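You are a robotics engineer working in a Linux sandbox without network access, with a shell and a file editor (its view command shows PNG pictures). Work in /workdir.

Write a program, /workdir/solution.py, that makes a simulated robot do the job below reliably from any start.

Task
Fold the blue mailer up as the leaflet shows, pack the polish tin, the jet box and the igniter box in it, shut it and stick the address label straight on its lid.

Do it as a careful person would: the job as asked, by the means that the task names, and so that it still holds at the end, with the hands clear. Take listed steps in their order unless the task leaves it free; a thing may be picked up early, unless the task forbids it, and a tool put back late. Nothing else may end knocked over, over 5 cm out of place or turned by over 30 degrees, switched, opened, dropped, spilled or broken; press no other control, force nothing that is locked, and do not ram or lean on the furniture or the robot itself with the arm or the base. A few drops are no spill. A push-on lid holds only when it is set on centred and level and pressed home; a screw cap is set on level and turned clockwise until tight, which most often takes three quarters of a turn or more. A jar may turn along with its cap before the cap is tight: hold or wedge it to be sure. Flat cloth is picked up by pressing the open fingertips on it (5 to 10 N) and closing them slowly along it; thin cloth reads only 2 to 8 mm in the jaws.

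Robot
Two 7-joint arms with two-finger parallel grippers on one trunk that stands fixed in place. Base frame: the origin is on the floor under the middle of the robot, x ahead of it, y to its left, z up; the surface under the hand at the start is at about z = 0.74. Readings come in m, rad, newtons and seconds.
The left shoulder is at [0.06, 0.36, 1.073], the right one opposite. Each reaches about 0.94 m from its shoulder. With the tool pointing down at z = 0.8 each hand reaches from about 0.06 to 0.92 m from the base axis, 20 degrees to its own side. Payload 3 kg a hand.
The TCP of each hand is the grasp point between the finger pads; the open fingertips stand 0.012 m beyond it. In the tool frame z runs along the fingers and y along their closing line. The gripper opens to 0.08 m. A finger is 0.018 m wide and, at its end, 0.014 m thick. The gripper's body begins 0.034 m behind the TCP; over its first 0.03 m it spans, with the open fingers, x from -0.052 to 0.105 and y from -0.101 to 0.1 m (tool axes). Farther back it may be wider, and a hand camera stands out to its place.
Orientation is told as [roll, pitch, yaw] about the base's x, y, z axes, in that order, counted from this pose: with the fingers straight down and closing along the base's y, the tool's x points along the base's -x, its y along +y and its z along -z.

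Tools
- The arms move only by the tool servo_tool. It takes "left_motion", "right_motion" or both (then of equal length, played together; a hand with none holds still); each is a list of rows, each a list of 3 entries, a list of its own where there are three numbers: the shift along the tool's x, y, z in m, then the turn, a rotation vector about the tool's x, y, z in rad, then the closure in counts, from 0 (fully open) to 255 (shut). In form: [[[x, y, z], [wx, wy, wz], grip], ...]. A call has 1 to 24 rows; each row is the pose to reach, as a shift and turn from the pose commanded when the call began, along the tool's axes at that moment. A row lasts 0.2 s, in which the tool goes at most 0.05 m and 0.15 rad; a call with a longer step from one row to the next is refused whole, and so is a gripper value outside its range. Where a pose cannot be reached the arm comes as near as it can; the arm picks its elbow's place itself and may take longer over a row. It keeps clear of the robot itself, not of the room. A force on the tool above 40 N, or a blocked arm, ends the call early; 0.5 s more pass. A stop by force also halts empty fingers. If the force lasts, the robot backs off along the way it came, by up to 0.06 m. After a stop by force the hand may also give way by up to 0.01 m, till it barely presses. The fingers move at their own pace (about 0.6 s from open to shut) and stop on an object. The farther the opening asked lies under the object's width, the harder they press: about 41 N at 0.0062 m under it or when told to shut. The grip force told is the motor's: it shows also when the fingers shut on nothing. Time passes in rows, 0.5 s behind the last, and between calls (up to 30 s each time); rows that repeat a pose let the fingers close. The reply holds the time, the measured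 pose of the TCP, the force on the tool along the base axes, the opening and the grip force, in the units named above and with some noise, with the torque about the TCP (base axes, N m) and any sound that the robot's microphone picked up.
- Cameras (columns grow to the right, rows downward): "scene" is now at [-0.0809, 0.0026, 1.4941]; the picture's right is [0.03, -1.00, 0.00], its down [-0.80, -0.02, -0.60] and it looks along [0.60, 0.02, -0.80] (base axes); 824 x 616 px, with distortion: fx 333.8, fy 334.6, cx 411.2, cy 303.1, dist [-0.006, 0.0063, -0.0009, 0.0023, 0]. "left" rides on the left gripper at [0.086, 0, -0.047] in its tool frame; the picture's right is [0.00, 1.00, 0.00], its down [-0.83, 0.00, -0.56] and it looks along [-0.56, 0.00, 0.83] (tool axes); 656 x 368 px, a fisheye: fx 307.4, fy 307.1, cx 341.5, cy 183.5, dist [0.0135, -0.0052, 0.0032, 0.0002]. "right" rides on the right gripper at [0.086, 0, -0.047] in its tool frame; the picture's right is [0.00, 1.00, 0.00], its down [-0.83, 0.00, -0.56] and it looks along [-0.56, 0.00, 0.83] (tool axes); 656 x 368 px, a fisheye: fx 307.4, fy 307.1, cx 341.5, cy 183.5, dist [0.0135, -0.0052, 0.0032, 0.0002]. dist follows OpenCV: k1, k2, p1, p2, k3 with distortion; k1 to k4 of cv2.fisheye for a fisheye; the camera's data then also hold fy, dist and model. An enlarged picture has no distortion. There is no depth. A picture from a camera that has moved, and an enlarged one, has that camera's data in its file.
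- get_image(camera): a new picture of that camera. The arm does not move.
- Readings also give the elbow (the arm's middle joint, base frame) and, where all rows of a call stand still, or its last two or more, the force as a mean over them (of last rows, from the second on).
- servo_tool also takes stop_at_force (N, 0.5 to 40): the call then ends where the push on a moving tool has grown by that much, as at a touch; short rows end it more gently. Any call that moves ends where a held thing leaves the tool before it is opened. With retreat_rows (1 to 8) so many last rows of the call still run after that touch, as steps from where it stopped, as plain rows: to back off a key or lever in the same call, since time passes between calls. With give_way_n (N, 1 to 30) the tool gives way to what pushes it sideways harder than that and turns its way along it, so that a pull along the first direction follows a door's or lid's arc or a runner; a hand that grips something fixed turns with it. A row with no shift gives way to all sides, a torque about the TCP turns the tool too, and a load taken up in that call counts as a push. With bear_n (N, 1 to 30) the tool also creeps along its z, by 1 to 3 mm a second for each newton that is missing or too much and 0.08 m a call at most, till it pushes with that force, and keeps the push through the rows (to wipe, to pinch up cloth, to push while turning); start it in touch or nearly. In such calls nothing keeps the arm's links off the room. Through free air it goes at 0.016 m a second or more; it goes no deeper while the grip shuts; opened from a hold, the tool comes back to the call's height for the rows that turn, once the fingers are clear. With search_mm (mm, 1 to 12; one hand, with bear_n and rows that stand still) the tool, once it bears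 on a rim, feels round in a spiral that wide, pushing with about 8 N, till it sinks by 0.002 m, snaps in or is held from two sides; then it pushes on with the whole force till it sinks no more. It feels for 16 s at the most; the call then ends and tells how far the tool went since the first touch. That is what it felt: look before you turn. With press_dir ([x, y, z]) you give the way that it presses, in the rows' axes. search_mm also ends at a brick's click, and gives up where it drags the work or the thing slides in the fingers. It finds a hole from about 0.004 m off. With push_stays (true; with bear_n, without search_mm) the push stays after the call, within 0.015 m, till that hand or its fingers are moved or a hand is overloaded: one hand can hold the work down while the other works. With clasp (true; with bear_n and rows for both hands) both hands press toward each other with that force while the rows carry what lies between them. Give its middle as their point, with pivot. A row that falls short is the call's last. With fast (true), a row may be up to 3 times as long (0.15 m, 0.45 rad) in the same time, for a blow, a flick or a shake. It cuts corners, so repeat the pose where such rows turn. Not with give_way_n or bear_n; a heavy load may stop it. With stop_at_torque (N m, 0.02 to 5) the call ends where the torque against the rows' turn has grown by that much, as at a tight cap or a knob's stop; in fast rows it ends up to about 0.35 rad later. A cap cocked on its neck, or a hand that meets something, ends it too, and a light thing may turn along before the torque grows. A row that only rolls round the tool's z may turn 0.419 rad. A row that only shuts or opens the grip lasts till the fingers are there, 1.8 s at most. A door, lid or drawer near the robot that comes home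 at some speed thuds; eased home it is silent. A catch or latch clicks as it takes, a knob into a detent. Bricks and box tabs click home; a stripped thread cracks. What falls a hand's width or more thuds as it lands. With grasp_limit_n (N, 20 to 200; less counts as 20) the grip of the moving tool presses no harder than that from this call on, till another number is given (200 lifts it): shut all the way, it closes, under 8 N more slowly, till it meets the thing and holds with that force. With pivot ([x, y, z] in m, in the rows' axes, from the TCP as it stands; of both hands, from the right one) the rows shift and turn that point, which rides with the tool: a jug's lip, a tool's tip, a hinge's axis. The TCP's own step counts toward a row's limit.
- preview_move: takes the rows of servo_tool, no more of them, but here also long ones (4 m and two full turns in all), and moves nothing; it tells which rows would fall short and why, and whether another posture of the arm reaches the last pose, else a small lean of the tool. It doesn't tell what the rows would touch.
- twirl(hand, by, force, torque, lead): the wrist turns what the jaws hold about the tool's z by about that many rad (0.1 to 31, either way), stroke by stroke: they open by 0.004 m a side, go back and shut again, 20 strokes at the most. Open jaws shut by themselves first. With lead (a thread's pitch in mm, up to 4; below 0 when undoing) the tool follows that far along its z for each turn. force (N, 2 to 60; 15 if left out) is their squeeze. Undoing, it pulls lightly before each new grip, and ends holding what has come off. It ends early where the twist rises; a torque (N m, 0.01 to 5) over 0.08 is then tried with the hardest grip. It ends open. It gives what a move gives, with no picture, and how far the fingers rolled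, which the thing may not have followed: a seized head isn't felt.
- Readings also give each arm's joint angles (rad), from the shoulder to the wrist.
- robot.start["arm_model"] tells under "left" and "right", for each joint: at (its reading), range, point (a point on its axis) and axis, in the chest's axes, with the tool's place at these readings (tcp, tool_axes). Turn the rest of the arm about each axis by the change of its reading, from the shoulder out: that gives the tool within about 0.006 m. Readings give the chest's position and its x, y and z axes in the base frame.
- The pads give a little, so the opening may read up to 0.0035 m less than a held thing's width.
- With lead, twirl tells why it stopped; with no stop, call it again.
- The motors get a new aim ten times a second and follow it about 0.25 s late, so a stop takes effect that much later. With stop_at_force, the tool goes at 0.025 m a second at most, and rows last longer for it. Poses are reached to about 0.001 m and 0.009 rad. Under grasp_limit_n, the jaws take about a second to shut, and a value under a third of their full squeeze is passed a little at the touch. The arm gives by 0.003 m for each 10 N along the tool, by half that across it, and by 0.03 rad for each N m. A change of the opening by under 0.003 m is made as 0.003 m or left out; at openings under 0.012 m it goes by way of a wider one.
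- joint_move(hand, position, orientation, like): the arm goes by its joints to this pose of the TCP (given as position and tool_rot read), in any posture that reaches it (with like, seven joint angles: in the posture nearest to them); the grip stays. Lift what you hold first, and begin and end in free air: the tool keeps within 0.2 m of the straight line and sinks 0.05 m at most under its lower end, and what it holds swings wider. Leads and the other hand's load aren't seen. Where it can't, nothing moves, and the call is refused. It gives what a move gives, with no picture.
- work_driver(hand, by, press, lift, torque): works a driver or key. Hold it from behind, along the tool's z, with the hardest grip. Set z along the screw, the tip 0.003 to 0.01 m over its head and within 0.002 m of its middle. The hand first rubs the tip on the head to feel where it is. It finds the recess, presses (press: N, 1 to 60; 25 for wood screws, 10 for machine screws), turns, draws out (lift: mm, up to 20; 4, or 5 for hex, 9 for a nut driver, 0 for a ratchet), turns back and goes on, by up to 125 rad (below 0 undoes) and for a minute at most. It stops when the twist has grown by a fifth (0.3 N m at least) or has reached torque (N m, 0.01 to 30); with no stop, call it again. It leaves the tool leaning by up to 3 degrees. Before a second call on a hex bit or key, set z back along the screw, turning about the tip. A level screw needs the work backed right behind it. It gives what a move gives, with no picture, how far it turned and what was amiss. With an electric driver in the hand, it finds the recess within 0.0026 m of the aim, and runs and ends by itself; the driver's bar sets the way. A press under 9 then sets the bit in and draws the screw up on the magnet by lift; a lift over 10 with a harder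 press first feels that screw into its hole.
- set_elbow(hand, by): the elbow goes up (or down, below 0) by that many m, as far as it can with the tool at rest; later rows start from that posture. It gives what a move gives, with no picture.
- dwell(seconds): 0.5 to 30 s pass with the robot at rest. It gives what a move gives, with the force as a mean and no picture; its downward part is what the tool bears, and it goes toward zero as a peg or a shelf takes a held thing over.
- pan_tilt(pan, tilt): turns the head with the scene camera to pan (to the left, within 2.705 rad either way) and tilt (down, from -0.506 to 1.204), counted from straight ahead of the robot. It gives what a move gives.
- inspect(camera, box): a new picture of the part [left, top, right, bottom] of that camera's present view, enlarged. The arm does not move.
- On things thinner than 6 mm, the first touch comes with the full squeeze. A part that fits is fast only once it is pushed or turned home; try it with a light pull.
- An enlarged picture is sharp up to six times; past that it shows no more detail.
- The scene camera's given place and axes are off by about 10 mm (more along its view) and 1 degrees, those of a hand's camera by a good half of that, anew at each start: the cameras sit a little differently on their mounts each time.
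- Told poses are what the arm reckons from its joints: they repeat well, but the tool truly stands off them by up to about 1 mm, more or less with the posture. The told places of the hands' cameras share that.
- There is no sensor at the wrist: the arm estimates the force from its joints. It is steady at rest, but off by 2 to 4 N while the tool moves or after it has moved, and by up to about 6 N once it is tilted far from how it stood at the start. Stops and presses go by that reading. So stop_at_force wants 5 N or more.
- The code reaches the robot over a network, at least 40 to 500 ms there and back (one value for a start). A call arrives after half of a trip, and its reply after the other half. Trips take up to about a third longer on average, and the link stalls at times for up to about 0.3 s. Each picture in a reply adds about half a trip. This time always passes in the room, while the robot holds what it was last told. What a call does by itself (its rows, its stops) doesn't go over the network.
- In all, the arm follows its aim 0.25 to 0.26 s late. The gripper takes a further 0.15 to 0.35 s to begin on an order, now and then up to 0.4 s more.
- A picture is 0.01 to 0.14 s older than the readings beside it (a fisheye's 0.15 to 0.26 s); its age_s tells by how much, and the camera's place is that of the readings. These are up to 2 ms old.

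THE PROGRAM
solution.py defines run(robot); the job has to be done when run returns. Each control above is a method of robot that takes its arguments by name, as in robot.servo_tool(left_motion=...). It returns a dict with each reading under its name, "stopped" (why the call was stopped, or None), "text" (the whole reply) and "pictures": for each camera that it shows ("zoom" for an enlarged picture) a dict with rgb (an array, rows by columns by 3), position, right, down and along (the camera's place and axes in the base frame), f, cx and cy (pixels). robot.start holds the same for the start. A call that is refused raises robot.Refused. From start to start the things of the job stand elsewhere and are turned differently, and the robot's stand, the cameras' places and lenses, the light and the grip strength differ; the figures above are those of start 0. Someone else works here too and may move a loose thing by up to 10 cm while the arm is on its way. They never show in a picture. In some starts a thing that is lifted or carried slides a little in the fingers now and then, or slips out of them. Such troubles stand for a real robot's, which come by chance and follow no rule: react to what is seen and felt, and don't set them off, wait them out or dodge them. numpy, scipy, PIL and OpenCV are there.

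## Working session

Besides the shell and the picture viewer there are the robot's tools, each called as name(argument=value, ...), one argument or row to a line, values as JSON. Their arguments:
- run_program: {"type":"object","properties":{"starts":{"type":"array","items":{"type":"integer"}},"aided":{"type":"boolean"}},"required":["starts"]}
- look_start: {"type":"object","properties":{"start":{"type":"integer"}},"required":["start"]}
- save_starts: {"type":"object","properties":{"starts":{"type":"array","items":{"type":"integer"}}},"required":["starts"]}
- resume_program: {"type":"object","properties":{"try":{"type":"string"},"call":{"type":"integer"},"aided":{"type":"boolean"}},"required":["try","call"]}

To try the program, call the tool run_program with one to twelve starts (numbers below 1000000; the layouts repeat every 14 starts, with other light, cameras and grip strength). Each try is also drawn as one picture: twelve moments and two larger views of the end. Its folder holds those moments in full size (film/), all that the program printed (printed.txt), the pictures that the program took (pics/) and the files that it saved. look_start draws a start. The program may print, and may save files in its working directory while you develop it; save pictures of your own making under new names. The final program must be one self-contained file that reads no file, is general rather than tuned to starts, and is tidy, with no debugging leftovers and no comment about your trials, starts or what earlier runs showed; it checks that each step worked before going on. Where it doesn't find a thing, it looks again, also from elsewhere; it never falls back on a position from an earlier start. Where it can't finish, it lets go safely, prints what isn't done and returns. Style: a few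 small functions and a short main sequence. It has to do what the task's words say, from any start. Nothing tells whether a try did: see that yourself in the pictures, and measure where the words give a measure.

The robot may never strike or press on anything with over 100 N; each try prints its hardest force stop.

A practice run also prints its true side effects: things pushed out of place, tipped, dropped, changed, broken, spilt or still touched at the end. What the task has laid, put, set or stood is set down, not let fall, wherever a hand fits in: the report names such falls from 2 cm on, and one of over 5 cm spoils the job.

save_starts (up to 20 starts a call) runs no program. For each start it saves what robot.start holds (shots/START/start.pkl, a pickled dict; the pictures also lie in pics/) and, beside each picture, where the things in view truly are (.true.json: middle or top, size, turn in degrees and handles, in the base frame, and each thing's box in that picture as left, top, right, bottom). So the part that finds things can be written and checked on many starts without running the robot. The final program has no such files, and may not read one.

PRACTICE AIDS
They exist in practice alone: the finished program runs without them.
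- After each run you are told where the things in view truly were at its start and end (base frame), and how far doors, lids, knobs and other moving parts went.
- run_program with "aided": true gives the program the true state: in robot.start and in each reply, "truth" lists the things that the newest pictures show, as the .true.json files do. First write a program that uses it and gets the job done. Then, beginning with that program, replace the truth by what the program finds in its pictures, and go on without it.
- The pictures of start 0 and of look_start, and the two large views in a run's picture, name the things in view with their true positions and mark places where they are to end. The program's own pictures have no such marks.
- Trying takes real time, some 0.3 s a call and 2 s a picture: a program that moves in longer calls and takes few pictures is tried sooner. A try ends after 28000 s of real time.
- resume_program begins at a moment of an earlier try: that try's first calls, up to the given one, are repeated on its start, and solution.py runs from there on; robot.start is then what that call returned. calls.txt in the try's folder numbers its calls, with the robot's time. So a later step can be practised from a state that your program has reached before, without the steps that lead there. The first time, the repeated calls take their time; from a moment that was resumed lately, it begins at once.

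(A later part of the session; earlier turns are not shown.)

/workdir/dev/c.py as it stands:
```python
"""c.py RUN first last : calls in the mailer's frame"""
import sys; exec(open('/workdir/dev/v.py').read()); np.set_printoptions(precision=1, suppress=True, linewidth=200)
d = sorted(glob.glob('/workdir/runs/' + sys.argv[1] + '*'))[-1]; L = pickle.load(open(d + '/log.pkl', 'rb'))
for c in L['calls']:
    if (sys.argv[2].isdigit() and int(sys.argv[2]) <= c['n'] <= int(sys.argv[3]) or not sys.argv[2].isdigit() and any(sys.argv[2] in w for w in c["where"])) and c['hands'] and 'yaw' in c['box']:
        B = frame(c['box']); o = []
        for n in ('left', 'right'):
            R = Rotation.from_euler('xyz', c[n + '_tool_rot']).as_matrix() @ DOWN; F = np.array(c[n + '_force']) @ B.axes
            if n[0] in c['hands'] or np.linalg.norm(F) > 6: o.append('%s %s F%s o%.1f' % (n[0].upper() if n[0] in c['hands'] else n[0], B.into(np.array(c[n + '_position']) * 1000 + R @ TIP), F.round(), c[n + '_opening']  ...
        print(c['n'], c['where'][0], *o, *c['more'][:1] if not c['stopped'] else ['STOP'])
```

```bash
cd /workdir && cat src/4arms.py src/5job.py
```

```text
# ---------------------------------------------------------------- moving

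class Arms:
    """Takes the hands through poses (position, tool axes, gap or None) in the base frame."""

    def __init__(self, robot):
        self.robot, self.reply, self.clicks = robot, robot.start, 0
        self.gap = {h: 80 for h in NAME}
        self.goal = {h: self.measured(h) for h in NAME}

    def read(self, h, what):
        return np.array(self.reply[f'{NAME[h]}_{what}'])

    def measured(self, h):
        return self.read(h, 'position') * 1000, Rotation.from_euler('xyz', self.read(h, 'tool_rot')).as_matrix() @ DOWN, None

    def opening(self, h):
        return self.read(h, 'opening') * 1000

    def fill_in(self, paths, step):
        """The paths with so many poses between that none lies more than a step or 8 degrees from the one before."""
        dense = {h: [] for h in paths}
        for legs in zip(*[zip([self.goal[h], *path], path) for h, path in paths.items()]):
            spins = [Rotation.from_matrix(a[1].T @ b[1]).as_rotvec() for a, b in legs]
            lengths = [np.linalg.norm(b[0] - a[0]) / step for a, b in legs] + [np.linalg.norm(spin) / .14 for spin in spins]
            count = max(int(np.ceil(max(lengths) - 1e-3)), 1)
            for h, (a, b), spin in zip(paths, legs, spins):
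                self.gap[h] = self.gap[h] if b[2] is None else b[2]
                dense[h] += [(a[0] + (b[0] - a[0]) * k, a[1] @ Rotation.from_rotvec(spin * k).as_matrix(), self.gap[h])
                             for k in np.arange(1, count + 1) / count]
        return dense

    def rows(self, h, poses):
        start, axes, _ = self.goal[h]
        return [[((p - start) @ axes / 1000).tolist(), Rotation.from_matrix(axes.T @ tool).as_rotvec().tolist(), 255 - 255 * float(gap) / 80]
                for p, tool, gap in poses]

    def send(self, paths, options):
        """One call of the servo; gives the number of rows that are done with."""
        self.reply = self.robot.servo_tool(**{f'{NAME[h]}_motion': self.rows(h, path) for h, path in paths.items()}, **options)
        self.clicks += self.reply['text'].count('click')
        stop = self.reply['stopped']
        if stop:
            self.goal = {h: self.measured(h) for h in NAME}
            if 'left the tool' in stop:
                return max(int(re.search(r'row (\d+)', stop)[1]) - 1, 1)
            require('as was asked' in stop, stop)
            return 10 ** 6
        for h, path in paths.items():
            here, there = self.measured(h), path[-1]
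            short = np.linalg.norm(here[0] - there[0]) > 17 or Rotation.from_matrix(here[1].T @ there[1]).magnitude() > .07
            self.goal[h] = here if short or 'bear_n' in options else (*there[:2], None)
            require(not short, f'the {NAME[h]} hand fell short')
        return 24

    def play(self, paths, step=40, **options):
        while all(paths.values()):
            paths = self.fill_in(paths, step)
            done = self.send({h: path[:24] for h, path in paths.items()}, options)
            paths = {h: path[done:] for h, path in paths.items()}

    def move(self, h, *poses, **options):
        self.play({h: poses}, **options)

    def shift(self, h, by, **options):
        self.move(h, (self.goal[h][0] + by, self.goal[h][1], None), **options)

    def jaws(self, h, gap):
        self.move(h, (*self.goal[h][:2], gap))

    def holds(self, h, width):
        return abs(self.opening(h) - width) < 1.2 + width / 12

    def grip(self, h, width, what):
        self.jaws(h, 0)
        require(self.holds(h, width), f'the {what} is not in the jaws')

    def press(self, h, force):
        """Presses down with a force that stays till the hand is moved."""
        self.move(h, *[self.goal[h]] * 8, bear_n=force, press_dir=(-self.goal[h][1][2]).tolist(), push_stays=True)

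    def let_off(self, h, by=(0, 0, 20)):
        self.shift(h, by)
        self.goal[h] = self.measured(h)

    def park(self, *hands):
        """Takes hands, or both, out of the scene camera's sight of the table, and their elbows back up."""
        self.play({h: [(np.array([450, h * 390, TABLE + 320]), aim(-h * 20), None)] for h in hands or NAME})
        for h in hands or NAME:
            if abs(self.read(h, 'joint angles')[0]) > .3:
                self.reply = self.robot.joint_move(hand=NAME[h], position=self.read(h, 'position').tolist(),
                                                   orientation=self.read(h, 'tool_rot').tolist(), like=POSTURE)
                self.goal[h] = self.measured(h)


# ---------------------------------------------------------------- keeping track

class Job(Arms):
    """The arms, the cameras and what is known of the mailer."""

    def __init__(self, robot):
        super().__init__(robot)
        self.white, self.state, self.overview, self.clutter, self.loose = {}, {}, None, None, list(THINGS)

    @property
    def box(self):
        return frame(self.state)

    def at(self, *pose, **more):
        return self.box.pose(*pose, **more)

    def tip(self, h, point):
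        place, axes, _ = self.measured(h)
        return self.box.into(place + axes @ point)

    def picture(self, camera):
        picture = self.robot.get_image(camera=camera)['pictures'][camera]
        if camera not in self.white:
            self.white[camera] = table_colour(View(picture, camera))
        return View(picture, camera, self.white[camera])

    def zoom(self, centre, half):
        """An enlarged picture from the scene camera that reaches half to either side of a point."""
        view = self.overview
        reach = half * view.picture['f'] / np.linalg.norm(centre - view.told.origin) * np.array([[-1, -.75], [1, .75]])
        corners = np.clip(view.project(self.state, centre) + reach, 0, view.rgb.shape[1::-1])
        picture = self.robot.inspect(camera='scene', box=corners.astype(int).ravel().tolist())['pictures']['zoom']
        return View(picture, 'scene', self.white['scene'])

    def look(self, hinges={}, doubtful=None):
        """Parks the hands and finds the mailer anew, with the angles of hinges that are to be near the given ones."""
        self.park()
        view = self.zoom(self.box.out((40, 0, 40)), 310)
        state, score = search(MAILER, view, {**self.state, **hinges}, 120, self.state['yaw'] + np.arange(-12, 13, 3))
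        require(score > .3, 'the mailer is not in sight')
        self.state = track(view, state, hinges, doubtful)

    def look_again(self):
        """Finds the mailer after trouble, when it may lie turned and its lid may lean at any angle."""
        self.park()
        view, yaws = self.zoom(self.box.out((40, 0, 40)), 380), self.state['yaw'] + np.arange(-40, 41, 5)
        guesses = [search(MAILER, view, {**self.state, 'back wall': a}, 150, yaws)[0] for a in range(0, 91, 15)]
        self.state = max((track(view, guess, ['back wall']) for guess in guesses), key=lambda state: support(MAILER, view, state))
        self.look()

    def confirm(self):
        """Makes sure, just before touching it, that nobody has moved the mailer."""
        seen, _ = search(MAILER, self.zoom(self.box.out((40, 0, 40)), 380), self.state, 120, [self.state['yaw']])
        require(np.linalg.norm(frame(seen).origin - self.box.origin) < 12, 'the mailer was moved')

    def placed(self, x, y, z, yaw=0):
        """The state of another thing, seen by the same cameras."""
        return {**{key: self.state[key] for key in MOUNTS}, 'x': x, 'y': y, 'z': z, 'yaw': yaw}


def track(view, state, hinges, doubtful=None):
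    """Fits the mailer's place and these hinges to a view; a doubtful one is also tried at all smaller angles."""
    def agreement(angle):
        offsets = match(MAILER, view, {**state, doubtful: angle}, 3)[3]
        return np.where(np.isfinite(offsets), 1, -1).sum() - .15 * abs(angle - state[doubtful])
    state = fit(MAILER, [view], state, {'x': 10, 'y': 10, 'yaw': 3})
    if doubtful:
        state[doubtful] = max(np.arange(state[doubtful] + 12, -30, -2), key=agreement)
    return fit(MAILER, [view], state, {'x': 10, 'y': 10, 'yaw': 3, **{name: 8 for name in hinges}})


def view_from_above(job, h, spot, yaw, height):
    tool = aim(-h * yaw, 15)
    sight = tool @ SIGHT
    job.move(h, *[job.at((*spot, 0) + sight / sight[2] * height, tool, LENS, 80)] * 2)
    return job.picture(NAME[h])


def find_blank(job):
    """Searches the table for the flat blank, turning the head if need be."""
    job.park()
    for pan in (None, 0, .5, -.5):
        if pan is not None:
            job.robot.pan_tilt(pan=pan, tilt=.9)
        job.overview = job.picture('scene')
        job.state, score = search(MAILER, job.overview, dict(x=500, y=0, z=TABLE, yaw=0), 400, range(-45, 46, 3))
        if score > .35:
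            return
    raise Trouble('the blank is not in sight')


def survey(job):
    """Views the blank with all three cameras, which gives its place and how each camera sits on its mount."""
    find_blank(job)
    views = [job.zoom(job.box.out((60, 0, 0)), 310)]
    for h in NAME:
        views += [view_from_above(job, h, (70, h * v), yaw, height) for v, yaw, height in ((190, 15, 340), (0, 15, 280), (50, 135, 340))]
        job.park(h)
    job.state = fit(MAILER, views, job.state, {**MOUNTS, 'x': 50, 'y': 50, 'z': 2, 'yaw': 5}, (40, 30, 20, 12, 8, 5, 3, 3, 2))
    require(all(support(MAILER, view, job.state) > .5 for view in views), 'the views of the blank do not agree')
    job.clutter = clutter(job, job.zoom(job.box.out((60, 0, 0)), 560))


def clutter(job, view):
    """The edges of all else on the table, and of the table itself, as points."""
    points, eye = ground(job.box.origin, 520, 4), view.eye(job.state).origin
    steep = cv2.morphologyEx(view.colours(view.project(job.state, points)), cv2.MORPH_GRADIENT, np.ones((3, 3))).max(-1) > .2
    card = np.isfinite(MAILER.depth(job.state, eye, points.reshape(-1, 3))).reshape(steep.shape)
    return points[steep & (cv2.dilate(card.astype(np.uint8), np.ones((7, 7))) == 0)]


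def clearest(job, room, berth=0):
    """The place nearest to the best reach of both arms at which the mailer has this room, and the items a berth."""
    view = job.zoom(job.box.out((60, 0, 0)), 560)
    found = {name: spot(job, name, view) for name in job.loose}
    rings = [outline(name, state, by) for name, state in found.items() if state for by in ({0, berth} if name in ITEMS else {6})]
    points = np.vstack([job.clutter, *rings])

    def cost(place):
        u, v, _ = Frame((*place[:2], 0), turn('z', place[2])).into(points).T
        inside = np.max([np.min([u - near, far - u, v - right, left - v], 0) for near, far, right, left in room], 0)
        return inside.clip(0).sum() + np.sum(((place - (490, 0, 2)) / (4, 10, 1.2)) ** 2)
    steps = np.vstack([np.zeros(3), np.diag([25, 25, 4])])
    starts = [(x, job.state['y'] + y, 0) for x in (job.state['x'], 490) for y in (-60, 0, 60)]
    best = min((minimize(cost, start, method='Nelder-Mead', options={'initial_simplex': start + steps}) for start in starts), key=lambda r: r.fun)
    return dict(zip(('x', 'y', 'yaw'), best.x))


def spot(job, name, view, near=None):
    """Searches a view for a thing: close to a place, or else on the side of the hand that takes it. An item may lie aslant."""
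    thing = THINGS[name]
    x, y, radius = (560, 270, 300) if name in ITEMS else (660, -230, 400)
    start = frame(near).origin if near else (x, y, job.state['z'] + thing.height)
    for shape, pitch in itertools.product(thing.shapes, (0, 28, -28) if name in ITEMS else [0]):
        yaws = range(-90, 90, 9) if pitch or thing.length > thing.width else [0]
        state, score = search(shape, view, {**job.placed(*start), 'pitch': pitch}, 130 if near else radius, yaws)
        if score > thing.score - abs(pitch) / 400:
            return {**state, 'shape': shape}
    return None


def outline(name, state, berth=0):
    """Points around a thing's top."""
    length, width = THINGS[name][1:3]
    ring = np.array([(cos(a), sin(a), 0) for a in range(0, 360, 8)])
    return frame(state).out(ring / (np.abs(ring).max(1)[:, None] if length > width else 1) * (length + berth, width + berth, 0))
```

```bash
cd /workdir && cat src/6fold.py
```

```text
# ---------------------------------------------------------------- folding the tray

def hold(job, h, spot, tool, gap, force):
    """Presses the card on the table with a hand that hovers over the spot."""
    tip = lowest(tool, gap)
    job.move(h, job.at((*spot, 60), tool, tip, gap), job.at((*spot, 15), tool, tip), job.at((*spot, 7), tool, tip))
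    job.move(h, job.at((*spot, .5), tool, tip), step=.8)
    job.press(h, force)


def hold_base(job, h):
    job.move(h, job.at((55, h * 100, 120), aim(-90 * h, -22), gap=80))
    job.confirm()
    hold(job, h, (55, h * 80), aim(-90 * h, -22), 80, 20)


def hold_side(job, h):
    """Holds the blank by a side flap, out of the way of the lid and of the other hand."""
    u, v, lean, gap = (5, 206, 3, 80) if h == LEFT else (-14, -170, -12, 70)
    job.move(h, job.at((u, v + h * 20, 140), aim(-90 * h), gap=gap))
    job.confirm()
    hold(job, h, (u, v), aim(-90 * h, lean), gap, 23)


def leave(job, h):
    job.let_off(h)
    job.shift(h, (0, 0, 110))


def farther_hand(job):
    return LEFT if job.state['y'] < -30 else RIGHT


def check_hinge(job, name, expected, least, others={}):
    job.look({**others, name: expected}, name)
    require(job.state[name] > least, f'the {name} stands at {job.state[name]:.0f} degrees only')


def raise_front(job):
    """Pushes a fingertip against the edge of the flat front wall and swings the wall up by friction."""
    h = farther_hand(job)
    tool, tip, v = aim(-90 * h), (0, h * 14, 12), h * 30
    hold_base(job, -h)
    job.move(h, job.at((-133, v, 120), tool, tip, 0), job.at((-131, v, 10), tool, tip))
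    job.move(h, job.at((-131, v, 4), tool, tip))
    error = job.tip(h, tip) - (-131, v, 4)
    at = lambda place: job.at(place - error, tool, tip)
    job.move(h, at((-131, v, 2)))
    job.move(h, at((-131, v, -2.5)), step=.6)
    error[2] -= job.tip(h, tip)[2] - .3
    job.move(h, at((-131, v, 4)), at((-131, v, 4)), at((-131, v, 1.3)))
    job.move(h, at((-117.3, v, 1.3)), step=1)
    hinge = (job.tip(h, tip)[0] + 62.5, v)
    job.move(h, at(swing(hinge, (-1, 0), 58.3, 0) - 3 * UP), step=.8)
    angles = (0, 2.7, 6.7, 12.6, 20.8, 29, 37.3, 45.5, 53.8, 62, 70, 72)
    job.move(h, *[at(swing(hinge, (-1, 0), 58.3, a) + min(a, 10) * .15 * UP) for a in angles])
    job.move(h, job.at((-125, v, 60), tool, tip), step=10)
    job.shift(h, (0, 0, 70))
    leave(job, -h)
    check_hinge(job, 'front wall', 33, 22)


def pinch_front(job, h, v):
    """Takes the leaning front wall between half open jaws, sets it upright and grips it."""
    start, tool = swing((-61.5, v), (-1, 0), 62.5, job.state['front wall']) + (8, 0, -12), aim(-90 * h)
    job.move(h, job.at(start + 100 * UP, tool, gap=40), job.at(start + 45 * UP, tool))
    job.move(h, job.at(start, tool), job.at(start + (11, 0, 0), tool), job.at((-76, v, 38), aim(-90 * h, -10)),
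             job.at((-61.5, v, 42), aim(-90 * h, -20)), step=8)
    job.grip(h, 3, 'front wall')


def slide(job, h, place, lift=0):
    """Takes the mailer to a place by the card that the hand grips."""
    start, box = job.goal[h], job.box
    job.state.update(place)
    end = box.carry(job.box, start)
    job.move(h, *[(pose[0] + z * UP, *pose[1:]) for pose, z in ((start, lift), (end, lift), (end, lift / 2))], step=15)
    job.move(h, end, step=2)


def crease_back(job):
    """Draws the blank to where there is room, holds its back wall down and swings the base up by the front wall."""
    h, place = farther_hand(job), clearest(job, ROOM_OPEN)
    tool, holder, v = aim(-90 * h, -20), aim(180, -24, -8 * h), h * 80
    hold_base(job, -h)
    pinch_front(job, h, v)
    job.let_off(-h)
    job.move(-h, job.at((60, -h * 150, 140), aim(90 * h, -22)))
    slide(job, h, place)
    job.move(-h, job.at((80, -h * 150, 140), aim(135 * h, -24), gap=0), job.at((110, -h * 150, 140), holder))
    hold(job, -h, (85, -h * 88), holder, 0, 18)
    at = lambda a: job.at(swing((61.5, v), (-1, 0), 123, a) + 1.5 * UP, turn('y', a / 5) @ tool, TIP - 40.5 * tool[2])
    job.move(h, *[at(a) for a in (*range(5, 81, 5), *range(72, 34, -8))])
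    job.let_off(-h, job.box.axes @ (10, 0, 28))
    job.move(-h, job.at((130, -h * 270, 130), aim(180)))
    job.move(h, *[at(a) for a in (30, 24, 18, 12, 7, 4, 2.5, 1.5)])
    job.move(h, job.at((-66, v, 40), tool, gap=40))
    job.move(h, job.at((-95, v, 32), aim(-90 * h)), job.at((-100, v, 100), aim(-90 * h)), step=15)
    job.play({k: [job.at((0, k * 260, 200), aim(-90 * k))] for k in NAME})
    check_hinge(job, 'back wall', 28, 18, {'front wall': 50})


def lid_pose(job, h, rest, angle, by=(0, 0, 0)):
    """The pose in which one finger bears the tuck flap with the back wall at this angle."""
    depth = np.interp(angle, [rest, rest + 25, 90], [26, 12, 22])
    tool = turn('y', np.interp(angle, [95, 140], [2, 15])) @ aim(-90 * h, np.interp(angle, [95, 140], [-18, 0]))
    place = swing((61.5, h * 48), (1, 0), 238, angle) + swing((0, 0), (1, 0), -depth, max(angle, 90))
    return job.at(place + by, tool, (0, h * 40, 12), 80)


def push_lid(job, h, top):
    """Swings the lid up by the tip of its tuck flap, which ends between the open jaws."""
    rest = min(job.state['back wall'], 64)
    job.move(h, job.at((100, h * 130, 270), aim(-90 * h)), *[lid_pose(job, h, rest, rest, by) for by in ((22, 0, 60), (22, 0, 0), (6, 0, -4))])
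    job.move(h, *[lid_pose(job, h, rest, a) for a in (*np.arange(rest, rest + 16, 2), *np.arange(rest + 16, top, 5), top)])
    return rest


def overfold_back(job):
    """Folds the back wall far over, so that it springs back less."""
    hold_side(job, LEFT)
    rest = push_lid(job, RIGHT, 140)
    job.move(RIGHT, *[lid_pose(job, RIGHT, rest, a) for a in range(132, 60, -8)], *[lid_pose(job, RIGHT, rest, 64, (22, 0, z)) for z in (0, 50)])
    job.move(RIGHT, job.at((60, -220, 280), aim(70)))
    leave(job, LEFT)
    check_hinge(job, 'back wall', 62, 38)


def on_ear(hinge, h, sense, angle, reach, tool):
    """Where the fingertip is that holds an upright ear at this angle; sense is the way it turns."""
    along = turn('z', sense * angle) @ (0, h, 0)
    return behind(hinge + reach * along, sense * np.cross(UP, along), tool)


def fold_back_ear(job, h):
    def at(a, by=(0, 0, 0)):
        gap, hinge = np.interp(a, [40, 90], [80, 46]), (np.interp(a, [0, 40, 90, 150], [76, 68, 74, 82]), h * 95, 26)
        tool = aim(-h * np.interp(a, [0, 80], [70, 0]), np.interp(a, [0, 120], [-18, -10]), -h * np.interp(a, [60, 120], [0, 10]))
        return job.at(on_ear(hinge, h, h, a, np.interp(a, [0, 90, 140], [48, 44, 38]), tool) + by, tool, finger(h, gap), gap)
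    ear = f'{NAME[h]} back ear'
    hold_side(job, -h)
    job.move(h, *[at(-8, (24, h * v, z)) for v, z in ((80, 170), (45, 90), (35, 30), (30, -2), (0, -2))])
    job.move(h, *[at(a) for a in range(-8, 171, 12)], at(170, (10, 0, 0)), step=12)
    job.move(h, at(150, (0, 0, 5)), at(130, (-3, 0, 15)), at(130, (-15, 0, 70)), step=15)
    job.move(h, job.at((-20, h * 170, 140), aim(0)))
    leave(job, -h)
    check_hinge(job, ear, 92, 70, {'back wall': 45})


def overfold_front(job, h=LEFT):
    """Folds the front wall far over and holds it there, so that it stays upright."""
    tool, tip, hinge = aim(0, 6, -h * 4), (-9, -h * 14, 12), (-61.5, h * 60)

    def at(a, by=(0, 0, 0)):
        place = swing(hinge, (-1, 0), 62.5, a) - (1.5, 0, 7) if a <= 90 else swing(hinge, (-1, 0), 56, a - 2) + 1.5 * UP
        return job.at(place + by, tool, tip)
    hold_side(job, -h)
    job.move(h, *[job.at(place, tool, tip, 0) for place in ((-90, h * 110, 130), (-117, h * 60, 70), (-117, h * 60, 34))])
    job.move(h, *[at(a) for a in range(54, 139, 6)], step=12)
    job.move(h, at(138, (3, 0, -20)), step=2)
    job.robot.dwell(seconds=3)
    job.move(h, *[at(a) for a in range(138, 70, -9)], job.at((-85, h * 80, 110), tool, tip), step=12)
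    leave(job, -h)
    check_hinge(job, 'front wall', 87, 80, {'left front ear': -15, 'right front ear': -15})


def fold_front_ear(job, h):
    """Starts the ear with the near finger, sweeps it in with the far one, then squeezes it against the front wall."""
    def at(a, side, by=(0, 0, 0)):
        tool, hinge = aim(-h * 90, np.interp(a, [90, 130], [-20, -12])), (-63.5, h * 95, np.interp(a, [60, 110], [12, 26]))
        return job.at(on_ear(hinge, h, -h, a, np.interp(a, [0, 90, 140], [46, 44, 40]), tool) + by, tool, finger(side * h, 50), 50)
    squeeze = lambda gap, u=-66, z=26: job.at((u + gap / 2, h * 60, z), aim(-h * 90, -12), gap=gap)
    ear = f'{NAME[h]} front ear'
    hold_side(job, -h)
    job.move(h, at(-20, -1, (-10, h * 20, 110)), at(-20, -1, (-12, h * 5, 50)), at(-20, -1, (-12, 0, 0)))
    job.move(h, *[at(a, -1) for a in range(-20, 81, 10)], at(60, -1, (0, h * 36, 0)), at(25, 1, (0, h * 20, 0)), step=13)
    job.move(h, *[at(a, 1) for a in range(30, 141, 10)], step=12)
    job.move(h, *[squeeze(gap, -69) for gap in (40, 34, 28, 22, 17, 13)], *[squeeze(13)] * 3, step=6)
    job.move(h, *[squeeze(gap) for gap in (20, 28, 36, 44, 52, 60, 70, 80, 80)], squeeze(80, -77, 30), squeeze(80, -80, 90), step=15)
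    leave(job, -h)
    check_hinge(job, ear, 90, 70, {'front wall': 86})


def on_flap(job, h, gap=None, by=(0, 0, 0)):
    """The pose around the tuck flap of the upright lid."""
    return job.at(np.add((61.5, h * 48, 207), by), aim(-90 * h, -25), gap=gap)


def clamp_flap(job, h):
    job.grip(h, 3, 'tuck flap')
    job.shift(h, -3.5 * UP)


def raise_lid(job, h):
    """Sets the lid upright by its tuck flap, grips that and presses the mailer on the table with it."""
    hold_side(job, -h)
    push_lid(job, h, 86)
    job.move(h, *[on_flap(job, h, gap, (-max(gap / 2 - 4, 0), 0, 0)) for gap in (80, 60, 40, 24, 12, 12, 0)], step=6)
    clamp_flap(job, h)
    job.state['back wall'] = 89
    leave(job, -h)


def grip_flap(job, h):
    job.move(h, job.at((20, h * 200, 290), aim(-60 * h), gap=50))
    job.confirm()
    job.move(h, on_flap(job, h, 50, (-1.5, h * 27, 63)), on_flap(job, h, 50, (-1.5, 0, 0)))
    clamp_flap(job, h)


def drop_flap(job, h):
    job.move(h, on_flap(job, h, by=UP), step=3)
    job.jaws(h, 50)
    job.move(h, on_flap(job, h, by=(0, h * 27, 63)), job.at((20, h * 260, 270), aim(-60 * h)))


def lift_side(job, h, tilt=13):
    """Tilts the mailer with the hand at the tuck flap, gets a finger under the side flap and swings that upright."""
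    box, held = job.box, job.goal[-h]
    tilted = lambda a: box.turned((0, -h * 98, 0), 'x', h * a)

    def under(a, lean=0, by=(0, 0, 0)):
        place = swing((-25, h * 98.3), (0, h), np.interp(a, [0, 45, 90], [131.7, 133, 131]), a) + 1.5 * UP
        return tilted(lean).pose(place + turn('x', -h * lean) @ by, aim(0, 0, -h * np.interp(a, [0, 90], [30, 15])), (0, -h * 14, 0), 0)
    job.move(-h, *[box.carry(tilted(a), held) for a in (*range(1, tilt), tilt, tilt)])
    if job.measured(-h)[0][2] < job.goal[-h][0][2] + 1:
        job.move(-h, held, step=10)
        raise Trouble('the mailer does not stand on its edge')
    job.move(h, under(-7, tilt, (0, h * 30, 110)), under(-7, tilt, (0, h * 22, 0)), under(-7, tilt))
    job.move(h, *[under(a, tilt) for a in range(-4, 25, 4)], step=8)
    shares = np.linspace(.2, 1, 5)
    job.play({h: [under(24 + 26 * k, tilt * (1 - k)) for k in shares], -h: [box.carry(tilted(tilt * (1 - k)), held) for k in shares]})
    job.move(h, *[under(a) for a in range(55, 91, 5)], step=10)


def astride_wall(job, h, width, z, gap):
    return job.at((-25, h * (100 - width / 2), z), aim(0), gap=gap)


def roll_wall(job, h):
    """Rolls the inner wall over with one finger while the other comes down outside."""
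    def at(a):
        tool = aim(0, 0, -h * np.interp(a, [90, 150, 200, 240], [15, 8, 8, 0]))
        card = swing((-25, h * (98.3 if a <= 180 else 91.5)), (0, h), np.interp(a, [90, 180, 181, 270], [54, 48, 41, 38]), a) + 64.6 * UP
        place = behind(card, (0, -h * sin(a), cos(a)), tool)
        gap = max(105 - h * place[1], 0)
        return job.at(place, tool, finger(-h, gap), gap)
    job.move(h, *[at(a) for a in range(100, 241, 10)], astride_wall(job, h, 29, 27, 30), step=10)


def squeeze_wall(job, h):
    """Loosens the jaws and shuts them again; tells whether the inner wall now lies against the outer one."""
    width = min(job.opening(h), 20)
    job.move(h, *[astride_wall(job, h, width + 4, 24, width + 4)] * 4, *[astride_wall(job, h, max(width - 4, 9), 24, 0)] * 6, step=1.2)
    return job.holds(h, 8.7)


def latch_wall(job, h):
    """Works the tabs of the inner wall over the base, holds them over their slots and presses them home with the palm."""
    at = lambda *pose: astride_wall(job, h, *pose)
    job.clicks = 0
    require(any(squeeze_wall(job, h) for _ in range(8)), f'the {NAME[h]} inner wall is not rolled in')
    for z, gap in ((24, 9), (24, 8.8), (19.5, 0)) * 5:
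        with contextlib.suppress(Trouble):
            job.move(h, *[at(9, z, 14)] * 3, *[at(9, z, gap)] * 5, step=1.2)
            if gap == 0 or job.read(h, 'grip_force') < 12:
                job.move(h, at(9, 14.5, gap), *[at(9, 12.5, 13)] * 2, step=.7)
                if job.clicks:
                    break
    require(job.clicks, f'the tabs of the {NAME[h]} wall did not click home')
    job.move(h, at(9, 22, 13), *[at(36, 24, 40)] * 2, at(36, 100, 40), job.at((-45, h * 200, 150), aim(0)), step=20)


def fold_side(job, h):
    if h == LEFT:
        raise_lid(job, -h)
    else:
        move_box(job, -h, ROOM_HALF)
        grip_flap(job, -h)
    lift_side(job, h)
    roll_wall(job, h)
    latch_wall(job, h)
    job.park(h)
    drop_flap(job, -h)
    upright = ('wall', 'wall top', 'inner wall', 'front ear', 'back ear')
    job.state.update({'front wall': 89, **{f'{NAME[h]} {name}': 90 for name in upright}})
    job.look({'back wall': 90})


def move_box(job, h, room, berth=0):
    place = clearest(job, room, berth)
    if np.linalg.norm([(place[key] - job.state[key]) * weight for key, weight in (('x', 1), ('y', 1), ('yaw', 4))]) > 20:
        grip_flap(job, h)
        slide(job, h, place, lift=11)
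        drop_flap(job, h)
        job.look()
        require(np.hypot(place['x'] - job.state['x'], place['y'] - job.state['y']) < 20, 'the mailer did not come along')
```

```bash
cd /workdir && cat src/7pack.py src/8main.py
```

```text
# ---------------------------------------------------------------- packing

LOOSE = {'x': 10, 'y': 10, 'z': 8, 'yaw': 10, 'pitch': 6, 'roll': 6}


def find(job, h, names):
    """Searches the table from the head, and for what is missed there with a hand's camera."""
    view, found = job.zoom(job.box.out((60, 0, 0)), 620), {}
    for name in names:
        state = spot(job, name, view)
        state = state and spot(job, name, job.zoom(frame(state).origin, 170), state)
        for v in (300, 420, 120):
            state = state or spot(job, name, view_from_above(job, h, (40, h * v), 20, 400))
        require(state, f'the {name} is not in sight')
        found[name] = state
    return found


def grip_axes(name, items):
    """The tool's axes that keep the fingers off the other items, leaning out where the item lies near the shoulder."""
    (length, width), centre = THINGS[name][1:3], frame(items[name]).origin
    others = np.vstack([outline(other, state) for other, state in items.items() if other != name] + [np.zeros(3)]) - centre

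    def cost(yaw):
        clearance = (np.abs(others @ turn('z', yaw))[:, :2] - (9, width + 22)).max(1).min()
        return 20 * max(8 - clearance, 0) + abs(yaw + 30)
    yaw = (items[name]['yaw'] + 135) % 180 - 135 if length > width else min(range(-120, 60, 10), key=cost)
    out = (centre - (60, 360, 0)) * (1, 1, 0)
    lean = np.clip((345 - np.linalg.norm(out)) / 4, 0, 14)
    return Rotation.from_rotvec(np.cross(out, UP) / np.linalg.norm(out) * -np.radians(lean)).as_matrix() @ aim(yaw)


def approach(job, h, name, items):
    """Comes over an item and measures its place with two cameras, again if it turns out to lie elsewhere."""
    for _ in range(4):
        before, tool = frame(items[name]).origin, grip_axes(name, items)
        job.move(h, *[(before - 100 * tool[:, 2], tool, 2 * THINGS[name].width + 12)] * 2)
        views = [job.picture(NAME[h]), job.zoom(before, 170)]
        state = spot(job, name, views[0], items[name]) or spot(job, name, views[1], items[name])
        require(state, f'the {name} is gone')
        items[name] = fit(state['shape'], views, state, LOOSE, (10, 6, 4, 3, 3))
        if np.linalg.norm(frame(items[name]).origin - before) < 20:
            return
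    raise Trouble(f'the {name} does not lie still')


def pick(job, h, name):
    items = find(job, h, [item for item in ITEMS if item in job.loose])
    approach(job, h, name, items)
    tool, place = grip_axes(name, items), frame(items[name]).out((0, 0, -8.5)) - 1.5 * UP
    at = lambda z: (place + z * UP - tool @ TIP, tool, None)
    job.move(h, at(60), at(25), at(15), at(6))
    job.move(h, at(0), step=.8, stop_at_force=7)
    if job.reply['stopped']:
        job.shift(h, 2 * UP)
    job.grip(h, 2 * THINGS[name].width - 1.3, name)
    job.move(h, at(max(job.state['z'] + 45 - place[2], 20)), step=15)


def put_in(job, h, name):
    """Carries the item low to the mailer, lifts it over the wall and sets it down, unless it slips out on the way."""
    width, (v, roll, _) = 2 * THINGS[name].width, ITEMS[name]
    tool, low = aim(0, 0, roll), 16 if roll else 21.5
    job.move(h, job.at((-5, job.tip(h, TIP)[1], 45), aim(0)), job.at((-5, 200, 45), aim(0)), step=30)
    require(job.holds(h, width - 1.3), f'the {name} slipped out')
    job.confirm()
    job.move(h, *[job.at(place, aim(0)) for place in ((-3, 165, 50), (0, 150, 86), (0, 42, 86), (0, 30, 56))], job.at((0, v, 50), tool), step=30)
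    if job.holds(h, width - 1.3):
        job.move(h, job.at((0, v, 36), tool), step=20)
        job.move(h, job.at((0, v, low), tool), step=1.2, stop_at_force=9)
        job.jaws(h, width + 7)
    job.move(h, job.at((0, v, 50), tool), job.at((0, v, 90), aim(0)), step=25)


def pack(job, name, h=LEFT):
    move_box(job, h, ROOM_PACK, 90)
    pick(job, h, name)
    put_in(job, h, name)
    job.move(h, *[job.at((-10, 0, 150), aim(0), gap=80)] * 4, step=25)
    view = job.picture(NAME[h])
    inside = view.colours(view.project(job.state, job.box.out(ground((5, 0, 20), 84, 2)[20:-20])))
    job.move(h, job.at((-20, 220, 190), aim(0)))
    job.look()
    require((ITEMS[name][2](inside) > 0).mean() > .006, f'the {name} is not in the mailer')
    job.loose.remove(name)


# ---------------------------------------------------------------- shutting

def on_wing(job, h, u, gap, out=0):
    return job.at((u, h * (63 + out), 146), aim(-90 * h, -72), gap=gap)


def squeeze_wing(job, h):
    """Sweeps a wing of the upright lid round with one finger and squeezes it flat against the lid."""
    tool = aim(-90 * h, -72)

    def at(a, by=(0, 0, 0)):
        card = (61.5, h * 87, 146) + np.interp(a, [0, 90, 140], [42, 40, 36]) * np.array([-sin(a), h * cos(a), 0])
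        return job.at(behind(card, (-cos(a), -h * sin(a), 0), tool) + by, tool, finger(-h, 50), 50)
    job.move(h, job.at((70, h * 250, 210), aim(-90 * h, -30), gap=50), at(-12, (0, h * 50, 35)), at(-12))
    job.move(h, *[at(a) for a in range(-6, 141, 8)], step=10)
    job.move(h, *[on_wing(job, h, max(48.3 + gap * .233, 63 - gap / 2), gap) for gap in (44, 38, 32, 26, 20, 14, 14, 8, 8, 8)], step=6)
    job.move(h, *[on_wing(job, h, 61.5, 0)] * 4)
    require(job.holds(h, 5.5), f'the {NAME[h]} wing is not folded flat')


def free_wing(job, h, lid=0):
    at = lambda gap, out=0: job.box.carry(tipped(job, lid), on_wing(job, h, (66 if gap < 14 else 69) - gap / 2, gap, out))
    job.move(h, *[at(gap) for gap in (12, 12, 20, 28, 36, 44, 50, 50)], at(50, 45), step=8)
    job.shift(h, job.box.axes @ (0, h * 45, 70))
    job.move(h, job.at((40, h * 260, 230), aim(-80 * h, -30)))


def fold_wing(job, h):
    grip_flap(job, -h)
    squeeze_wing(job, h)
    free_wing(job, h)
    drop_flap(job, -h)
    job.state[f'{NAME[h]} wing'] = 97
    job.look()


def tipped(job, lid):
    return job.box.turned((61.5, 0, 64.5), 'y', -lid)


def wedge_axes(h, upright=50):
    """The tool's axes in the frame of the tipped lid, for a hand that is upright when the lid is tipped that far."""
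    return turn('y', upright) @ aim(-90 * h, -5)


def on_lid(job, h, lid, gap, upright=50):
    """The pose with the far fingertip on the lid; at a gap of 53 the near one holds the tuck flap at 110 degrees."""
    return tipped(job, lid).pose((63, h * 10, 133), wedge_axes(h, upright), (0, h * gap / 2, 12), gap)


def fold_tuck(job, h, lid):
    def at(a, by=(0, 0, 0)):
        card = (61.5, h * 10, 184.1) + np.interp(a, [0, 100], [45, 35]) * np.array([-sin(a), 0, cos(a)])
        return tipped(job, lid).pose(behind(card, (-cos(a), 0, -sin(a)), wedge_axes(h)) + by, wedge_axes(h), finger(-h, 78), 78)
    job.move(h, at(-10, (35, 0, 40)), at(-10))
    job.move(h, *[at(a) for a in range(0, 101, 10)], step=10)
    job.move(h, *[on_lid(job, h, lid, gap) for gap in (62, 57, 53, 53)], step=10)


def shut(job, h=LEFT, lid=30):
    """One hand folds the second wing and tips the lid by it, the other folds the tuck flap and steers it in."""
    grip_flap(job, h)
    squeeze_wing(job, -h)
    drop_flap(job, h)
    held = job.goal[-h]
    job.move(-h, *[job.box.carry(tipped(job, a), held) for a in range(5, lid + 1, 5)], step=10)
    fold_tuck(job, h, lid)
    free_wing(job, -h, lid)
    job.move(h, *[on_lid(job, h, a, 53) for a in (*range(lid + 4, 60, 4), *range(60, 69))])
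    job.move(h, *[on_lid(job, h, 68, 53 + k * 3.25, 50 + k * 2.2) for k in range(1, 9)], *[on_lid(job, h, a, 79, a) for a in range(69, 90)])
    job.shift(h, -6 * UP, step=.8)
    height = job.tip(h, TIP)[2]
    job.shift(h, 50 * UP, step=10)
    job.state.update({f'{NAME[-h]} wing': 100, 'tuck flap': 89, 'lid': 91})
    job.look()
    require(height < 69, 'the lid did not go home')


# ---------------------------------------------------------------- labelling

PINCH = turn('y', -40) @ aim(-90, 62)


def measure_label(job, h):
    """The label's frame, as the hand's camera sees it from close above."""
    state = find(job, h, ['label'])['label']
    job.move(h, *[(frame(state).origin + 130 * UP, aim(20, 10), 30)] * 2)
    view = job.picture(NAME[h])
    view.rgb *= 1.25 / np.nanpercentile(view.colours(view.project(state, ground(frame(state).origin, 30, 3)))[..., 0], 75)
    state = fit(LABEL, [view], state, {'x': 10, 'y': 10, 'z': 4, 'yaw': 6}, (16, 12, 8, 6, 4, 3, 3))
    require(support(LABEL, view, state) > .4, 'the label is not where it seemed to be')
    return frame(state)


def on_label(label, u, z, gap):
    return label.pose((u, -16, z), PINCH, (0, -gap / 2, 2), gap)


def peel_label(job, h):
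    """Lifts the label's free end with the lower finger, pinches it and peels it off."""
    label = measure_label(job, h)
    require(np.linalg.norm(job.box.into(label.origin)[:2]) > 110, 'the label is no longer on its feeder')
    at = lambda u, z, gap: on_label(label, u, z, gap)
    job.move(h, label.pose((-20, -20, 135), aim(0, 0, 50)), at(-76, 70, 30), at(-70, 15, 30))
    job.move(h, at(-52, -4, 30), step=8)
    job.move(h, at(-45, 0, 30), at(-43, 10, 30), at(-38, 22, 30), at(-35.5, 26, 30), step=4)
    job.move(h, *[at(-35.5, 26, gap) for gap in (24, 18, 12, 6, 0, 0, 0, 0)])
    job.move(h, at(-28, 45, 0), at(-22, 70, 0), at(-22, 110, 0), step=8)


def lay_label(job, h, label):
    """Lays the hanging label down far end first; the other hand pins that end before the jaws let go."""
    at = lambda u, z, gap=0: on_label(label, u, z, gap)
    tool = aim(90 * h, -25)
    pin = lambda v, z: label.pose((34, -h * v, z), tool, lowest(tool), 0)
    job.move(h, at(-8, 110))
    job.move(h, at(-8, 80), step=10)
    job.move(h, at(-8, 74), at(-18, 63), at(-28, 50), at(-36, 35), step=3)
    job.move(-h, pin(200, 150), pin(90, 90), pin(12, 30))
    job.move(-h, pin(12, 4), step=8)
    job.move(-h, pin(12, -2), step=1.5)
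    job.move(h, at(-40, 26), *[at(-40, 26, gap) for gap in (6, 12, 18, 24, 24, 24)], at(-50, 24, 24), at(-66, 24, 24), step=3)
    job.shift(h, label.axes @ (-25, -60, 70))
    job.shift(h, label.axes @ (60, -110, 50))
    job.shift(-h, 30 * UP)


def dab_label(job, h, label):
    at = lambda u, z: label.pose((u, 0, z), aim(0), gap=30)
    job.move(h, at(40, 25))
    for u in range(40, -41, -16):
        job.move(h, at(u, 6), at(u, 1))
        job.move(h, at(u, -6 + u / 40), step=2)
        job.move(h, at(u, 6))
    job.move(h, at(-40, 60))


def stick_label(job, h=RIGHT):
    peel_label(job, h)
    label = Frame(job.box.out((0, -20, 66)), job.box.axes)
    lay_label(job, h, label)
    dab_label(job, -h, label)
    job.look()
    seen = measure_label(job, h)
    job.park()
    require((np.abs(job.box.into(seen.origin) - (0, -20, 65)) < (13, 20, 6)).all(), 'the label is not in its place on the shut lid')
    require(abs(seen.axes[:, 0] @ job.box.axes[:, 1]) < sin(5), 'the label is not straight')


# ---------------------------------------------------------------- the job

STEPS = [('find the blank', survey),
         ('raise the front wall', raise_front),
         ('raise the back wall', crease_back),
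         ('fold the back wall over', overfold_back),
         ('fold the right back ear in', fold_back_ear, RIGHT),
         ('fold the left back ear in', fold_back_ear, LEFT),
         ('fold the front wall over', overfold_front),
         ('fold the left front ear in', fold_front_ear, LEFT),
         ('fold the right front ear in', fold_front_ear, RIGHT),
         ('fold the left side wall', fold_side, LEFT),
         ('fold the right side wall', fold_side, RIGHT),
         *[(f'pack the {name}', pack, name) for name in ITEMS],
         ('set the mailer clear of the label feeder', move_box, LEFT, ROOM_SHUT),
         ('fold the left wing in', fold_wing, LEFT),
         ('shut the lid', shut),
         ('stick the label on', stick_label)]


def let_go(job):
    """Sets down an item that a hand holds, opens the jaws and draws both hands clear."""
    for h in sorted(NAME, key=lambda h: -job.goal[h][0][2]):
        with contextlib.suppress(Trouble, job.robot.Refused):
            if job.gap[h] == 0 and job.opening(h) > 20:
                job.shift(h, (TABLE + 15 - job.goal[h][0][2]) * UP, step=5, stop_at_force=8)
            elif job.read(h, 'force')[2] > 5:
                job.let_off(h, job.read(h, 'force')[2] * .35 * UP)
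            if job.opening(h) > 1:
                job.jaws(h, min(job.opening(h) + (10 if job.opening(h) > 20 else 35), 80))
            job.shift(h, -70 * job.goal[h][1][:, 2], step=10)
            job.shift(h, (0, h * 30, max(TABLE + 270 - job.goal[h][0][2], 1)))
            job.park(h)


def attempt(job, step, *args):
    """Does a step, and after trouble lets go, looks again and repeats it."""
    for again in range(5):
        try:
            if again and step is not survey:
                job.look_again()
            step(job, *args)
            return True
        except (Trouble, job.robot.Refused) as trouble:
            print('Trouble:', trouble)
            let_go(job)
    return False


def run(robot):
    job = Job(robot)
    for i, (_, *step) in enumerate(STEPS):
        if not attempt(job, *step):
            print('Not done:', ', '.join(text for text, *_ in STEPS[i:]))
            return
    print('The mailer is folded, packed, shut and labelled.')
```

```bash
cd /workdir && ls runs | tail -30; python3 dev/c.py 131_start64 19 52
```

```text
121_start42
122_start40
123_start40
124_start40
125_start44
125_start55
126_start55
127_start55
128_start55
129_start55
130_start45
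130_start46
130_start47
130_start48
130_start49
130_start50
130_start51
130_start52
131_start53
131_start54
131_start56
131_start57
131_start58
131_start59
131_start60
131_start61
131_start62
131_start63
131_start64
131_start69
19 hold_base:588 R [  55.5 -100.8  119.6] F[-0.  1.  2.] o79.9
21 hold:582 R [ 54.3 -72.2  10.4] F[-0.  2.  2.] o79.9
22 hold:583 R [ 54.5 -71.8   5.8] F[-0.  2.  9.] o79.9
23 press:413 R [ 54.5 -71.8   5.6] F[-2.  2. 19.] o79.9
24 raise_front:620 L [-144.    30.     9.4] F[-1.  1. -1.] o0.0 r [ 54.5 -71.8   5.6] F[-2.  2. 19.] o79.9
25 raise_front:621 L [-144.2   29.9    3.8] F[-0. -0. -0.] o0.0 r [ 54.5 -71.8   5.6] F[-2.  2. 19.] o79.9
26 raise_front:624 L [-144.6   30.1    1.9] F[-1.  0. -1.] o0.0 r [ 54.5 -71.8   5.6] F[-2.  2. 19.] o79.9
27 raise_front:625 L [-144.6   30.4   -0.7] F[-1.  2.  5.] o0.0 r [ 54.5 -71.8   5.6] F[-2.  2. 19.] o79.9
28 raise_front:627 L [-144.7   30.5   -0.5] F[-0. -0. -0.] o0.0 r [ 54.5 -71.8   5.6] F[-1.  2. 18.] o79.9
29 raise_front:628 L [-135.5   30.7   -0.5] F[-0. -0.  0.] o0.0 STOP
30 let_go:1141 R [ 55.3 -72.4   6. ] F[1. 2. 3.] o79.9
31 let_go:1142 R [ 55.3 -98.7  70.2] F[-1.  1.  1.] o79.9
32 let_go:1143 R [  55.7 -128.8  257.9] F[0. 0. 0.] o79.9
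33 park:421 R [  87.4 -223.8  307. ] F[-1.  2.  2.] o79.9
34 let_go:1142 L [-135.6   30.8   69.6] F[-1.  1. -0.] o0.0
35 let_go:1143 L [-136.4   60.3  257.6] F[-0.  1.  0.] o0.0
36 park:421 L [ 75.5 554.9 307.8] F[-1.  0. -1.] o0.0
37 park:421 L [ 75.7 555.9 307.5] F[-2.  0. -1.] o0.0 R [  87.9 -223.9  306.9] F[-1.  1.  2.] o79.9
39 park:421 L [ 68.9 556.7 307.5] F[-2.  0. -1.] o0.0 R [  86.8 -222.9  306.9] F[-1.  1.  2.] o79.9
41 hold_base:588 R [  55.  -100.2  119.2] F[0. 1. 2.] o79.9
43 hold:582 R [ 54.9 -71.1   9.8] F[2. 1. 3.] o79.9
44 hold:583 R [ 54.9 -71.5   5.7] F[2. 2. 9.] o79.9
45 press:413 R [ 55.  -71.4   5.5] F[-1.  2. 22.] o79.9
46 raise_front:620 L [-144.9   30.1   10.5] F[-0.  1.  0.] o0.0 r [ 55.  -71.4   5.5] F[-0.  1. 20.] o79.9
47 raise_front:621 L [-146.4   29.6    4.3] F[ 0.  1. -0.] o0.0 r [ 55.  -71.4   5.5] F[ 0.  2. 19.] o79.9
48 raise_front:624 L [-145.2   29.9    2. ] F[0. 1. 1.] o0.0 r [ 55.  -71.4   5.5] F[-0.  2. 20.] o79.9
49 raise_front:625 L [-144.2   29.8   -0.5] F[1. 1. 1.] o8.6 STOP
50 let_go:1141 R [ 54.8 -71.6   5.8] F[2. 1. 5.] o79.9
51 let_go:1142 R [ 55.3 -97.6  70.1] F[-0.  2.  2.] o79.9
52 let_go:1143 R [  56.5 -127.3  257.7] F[ 0.  2. -0.] o79.9
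```

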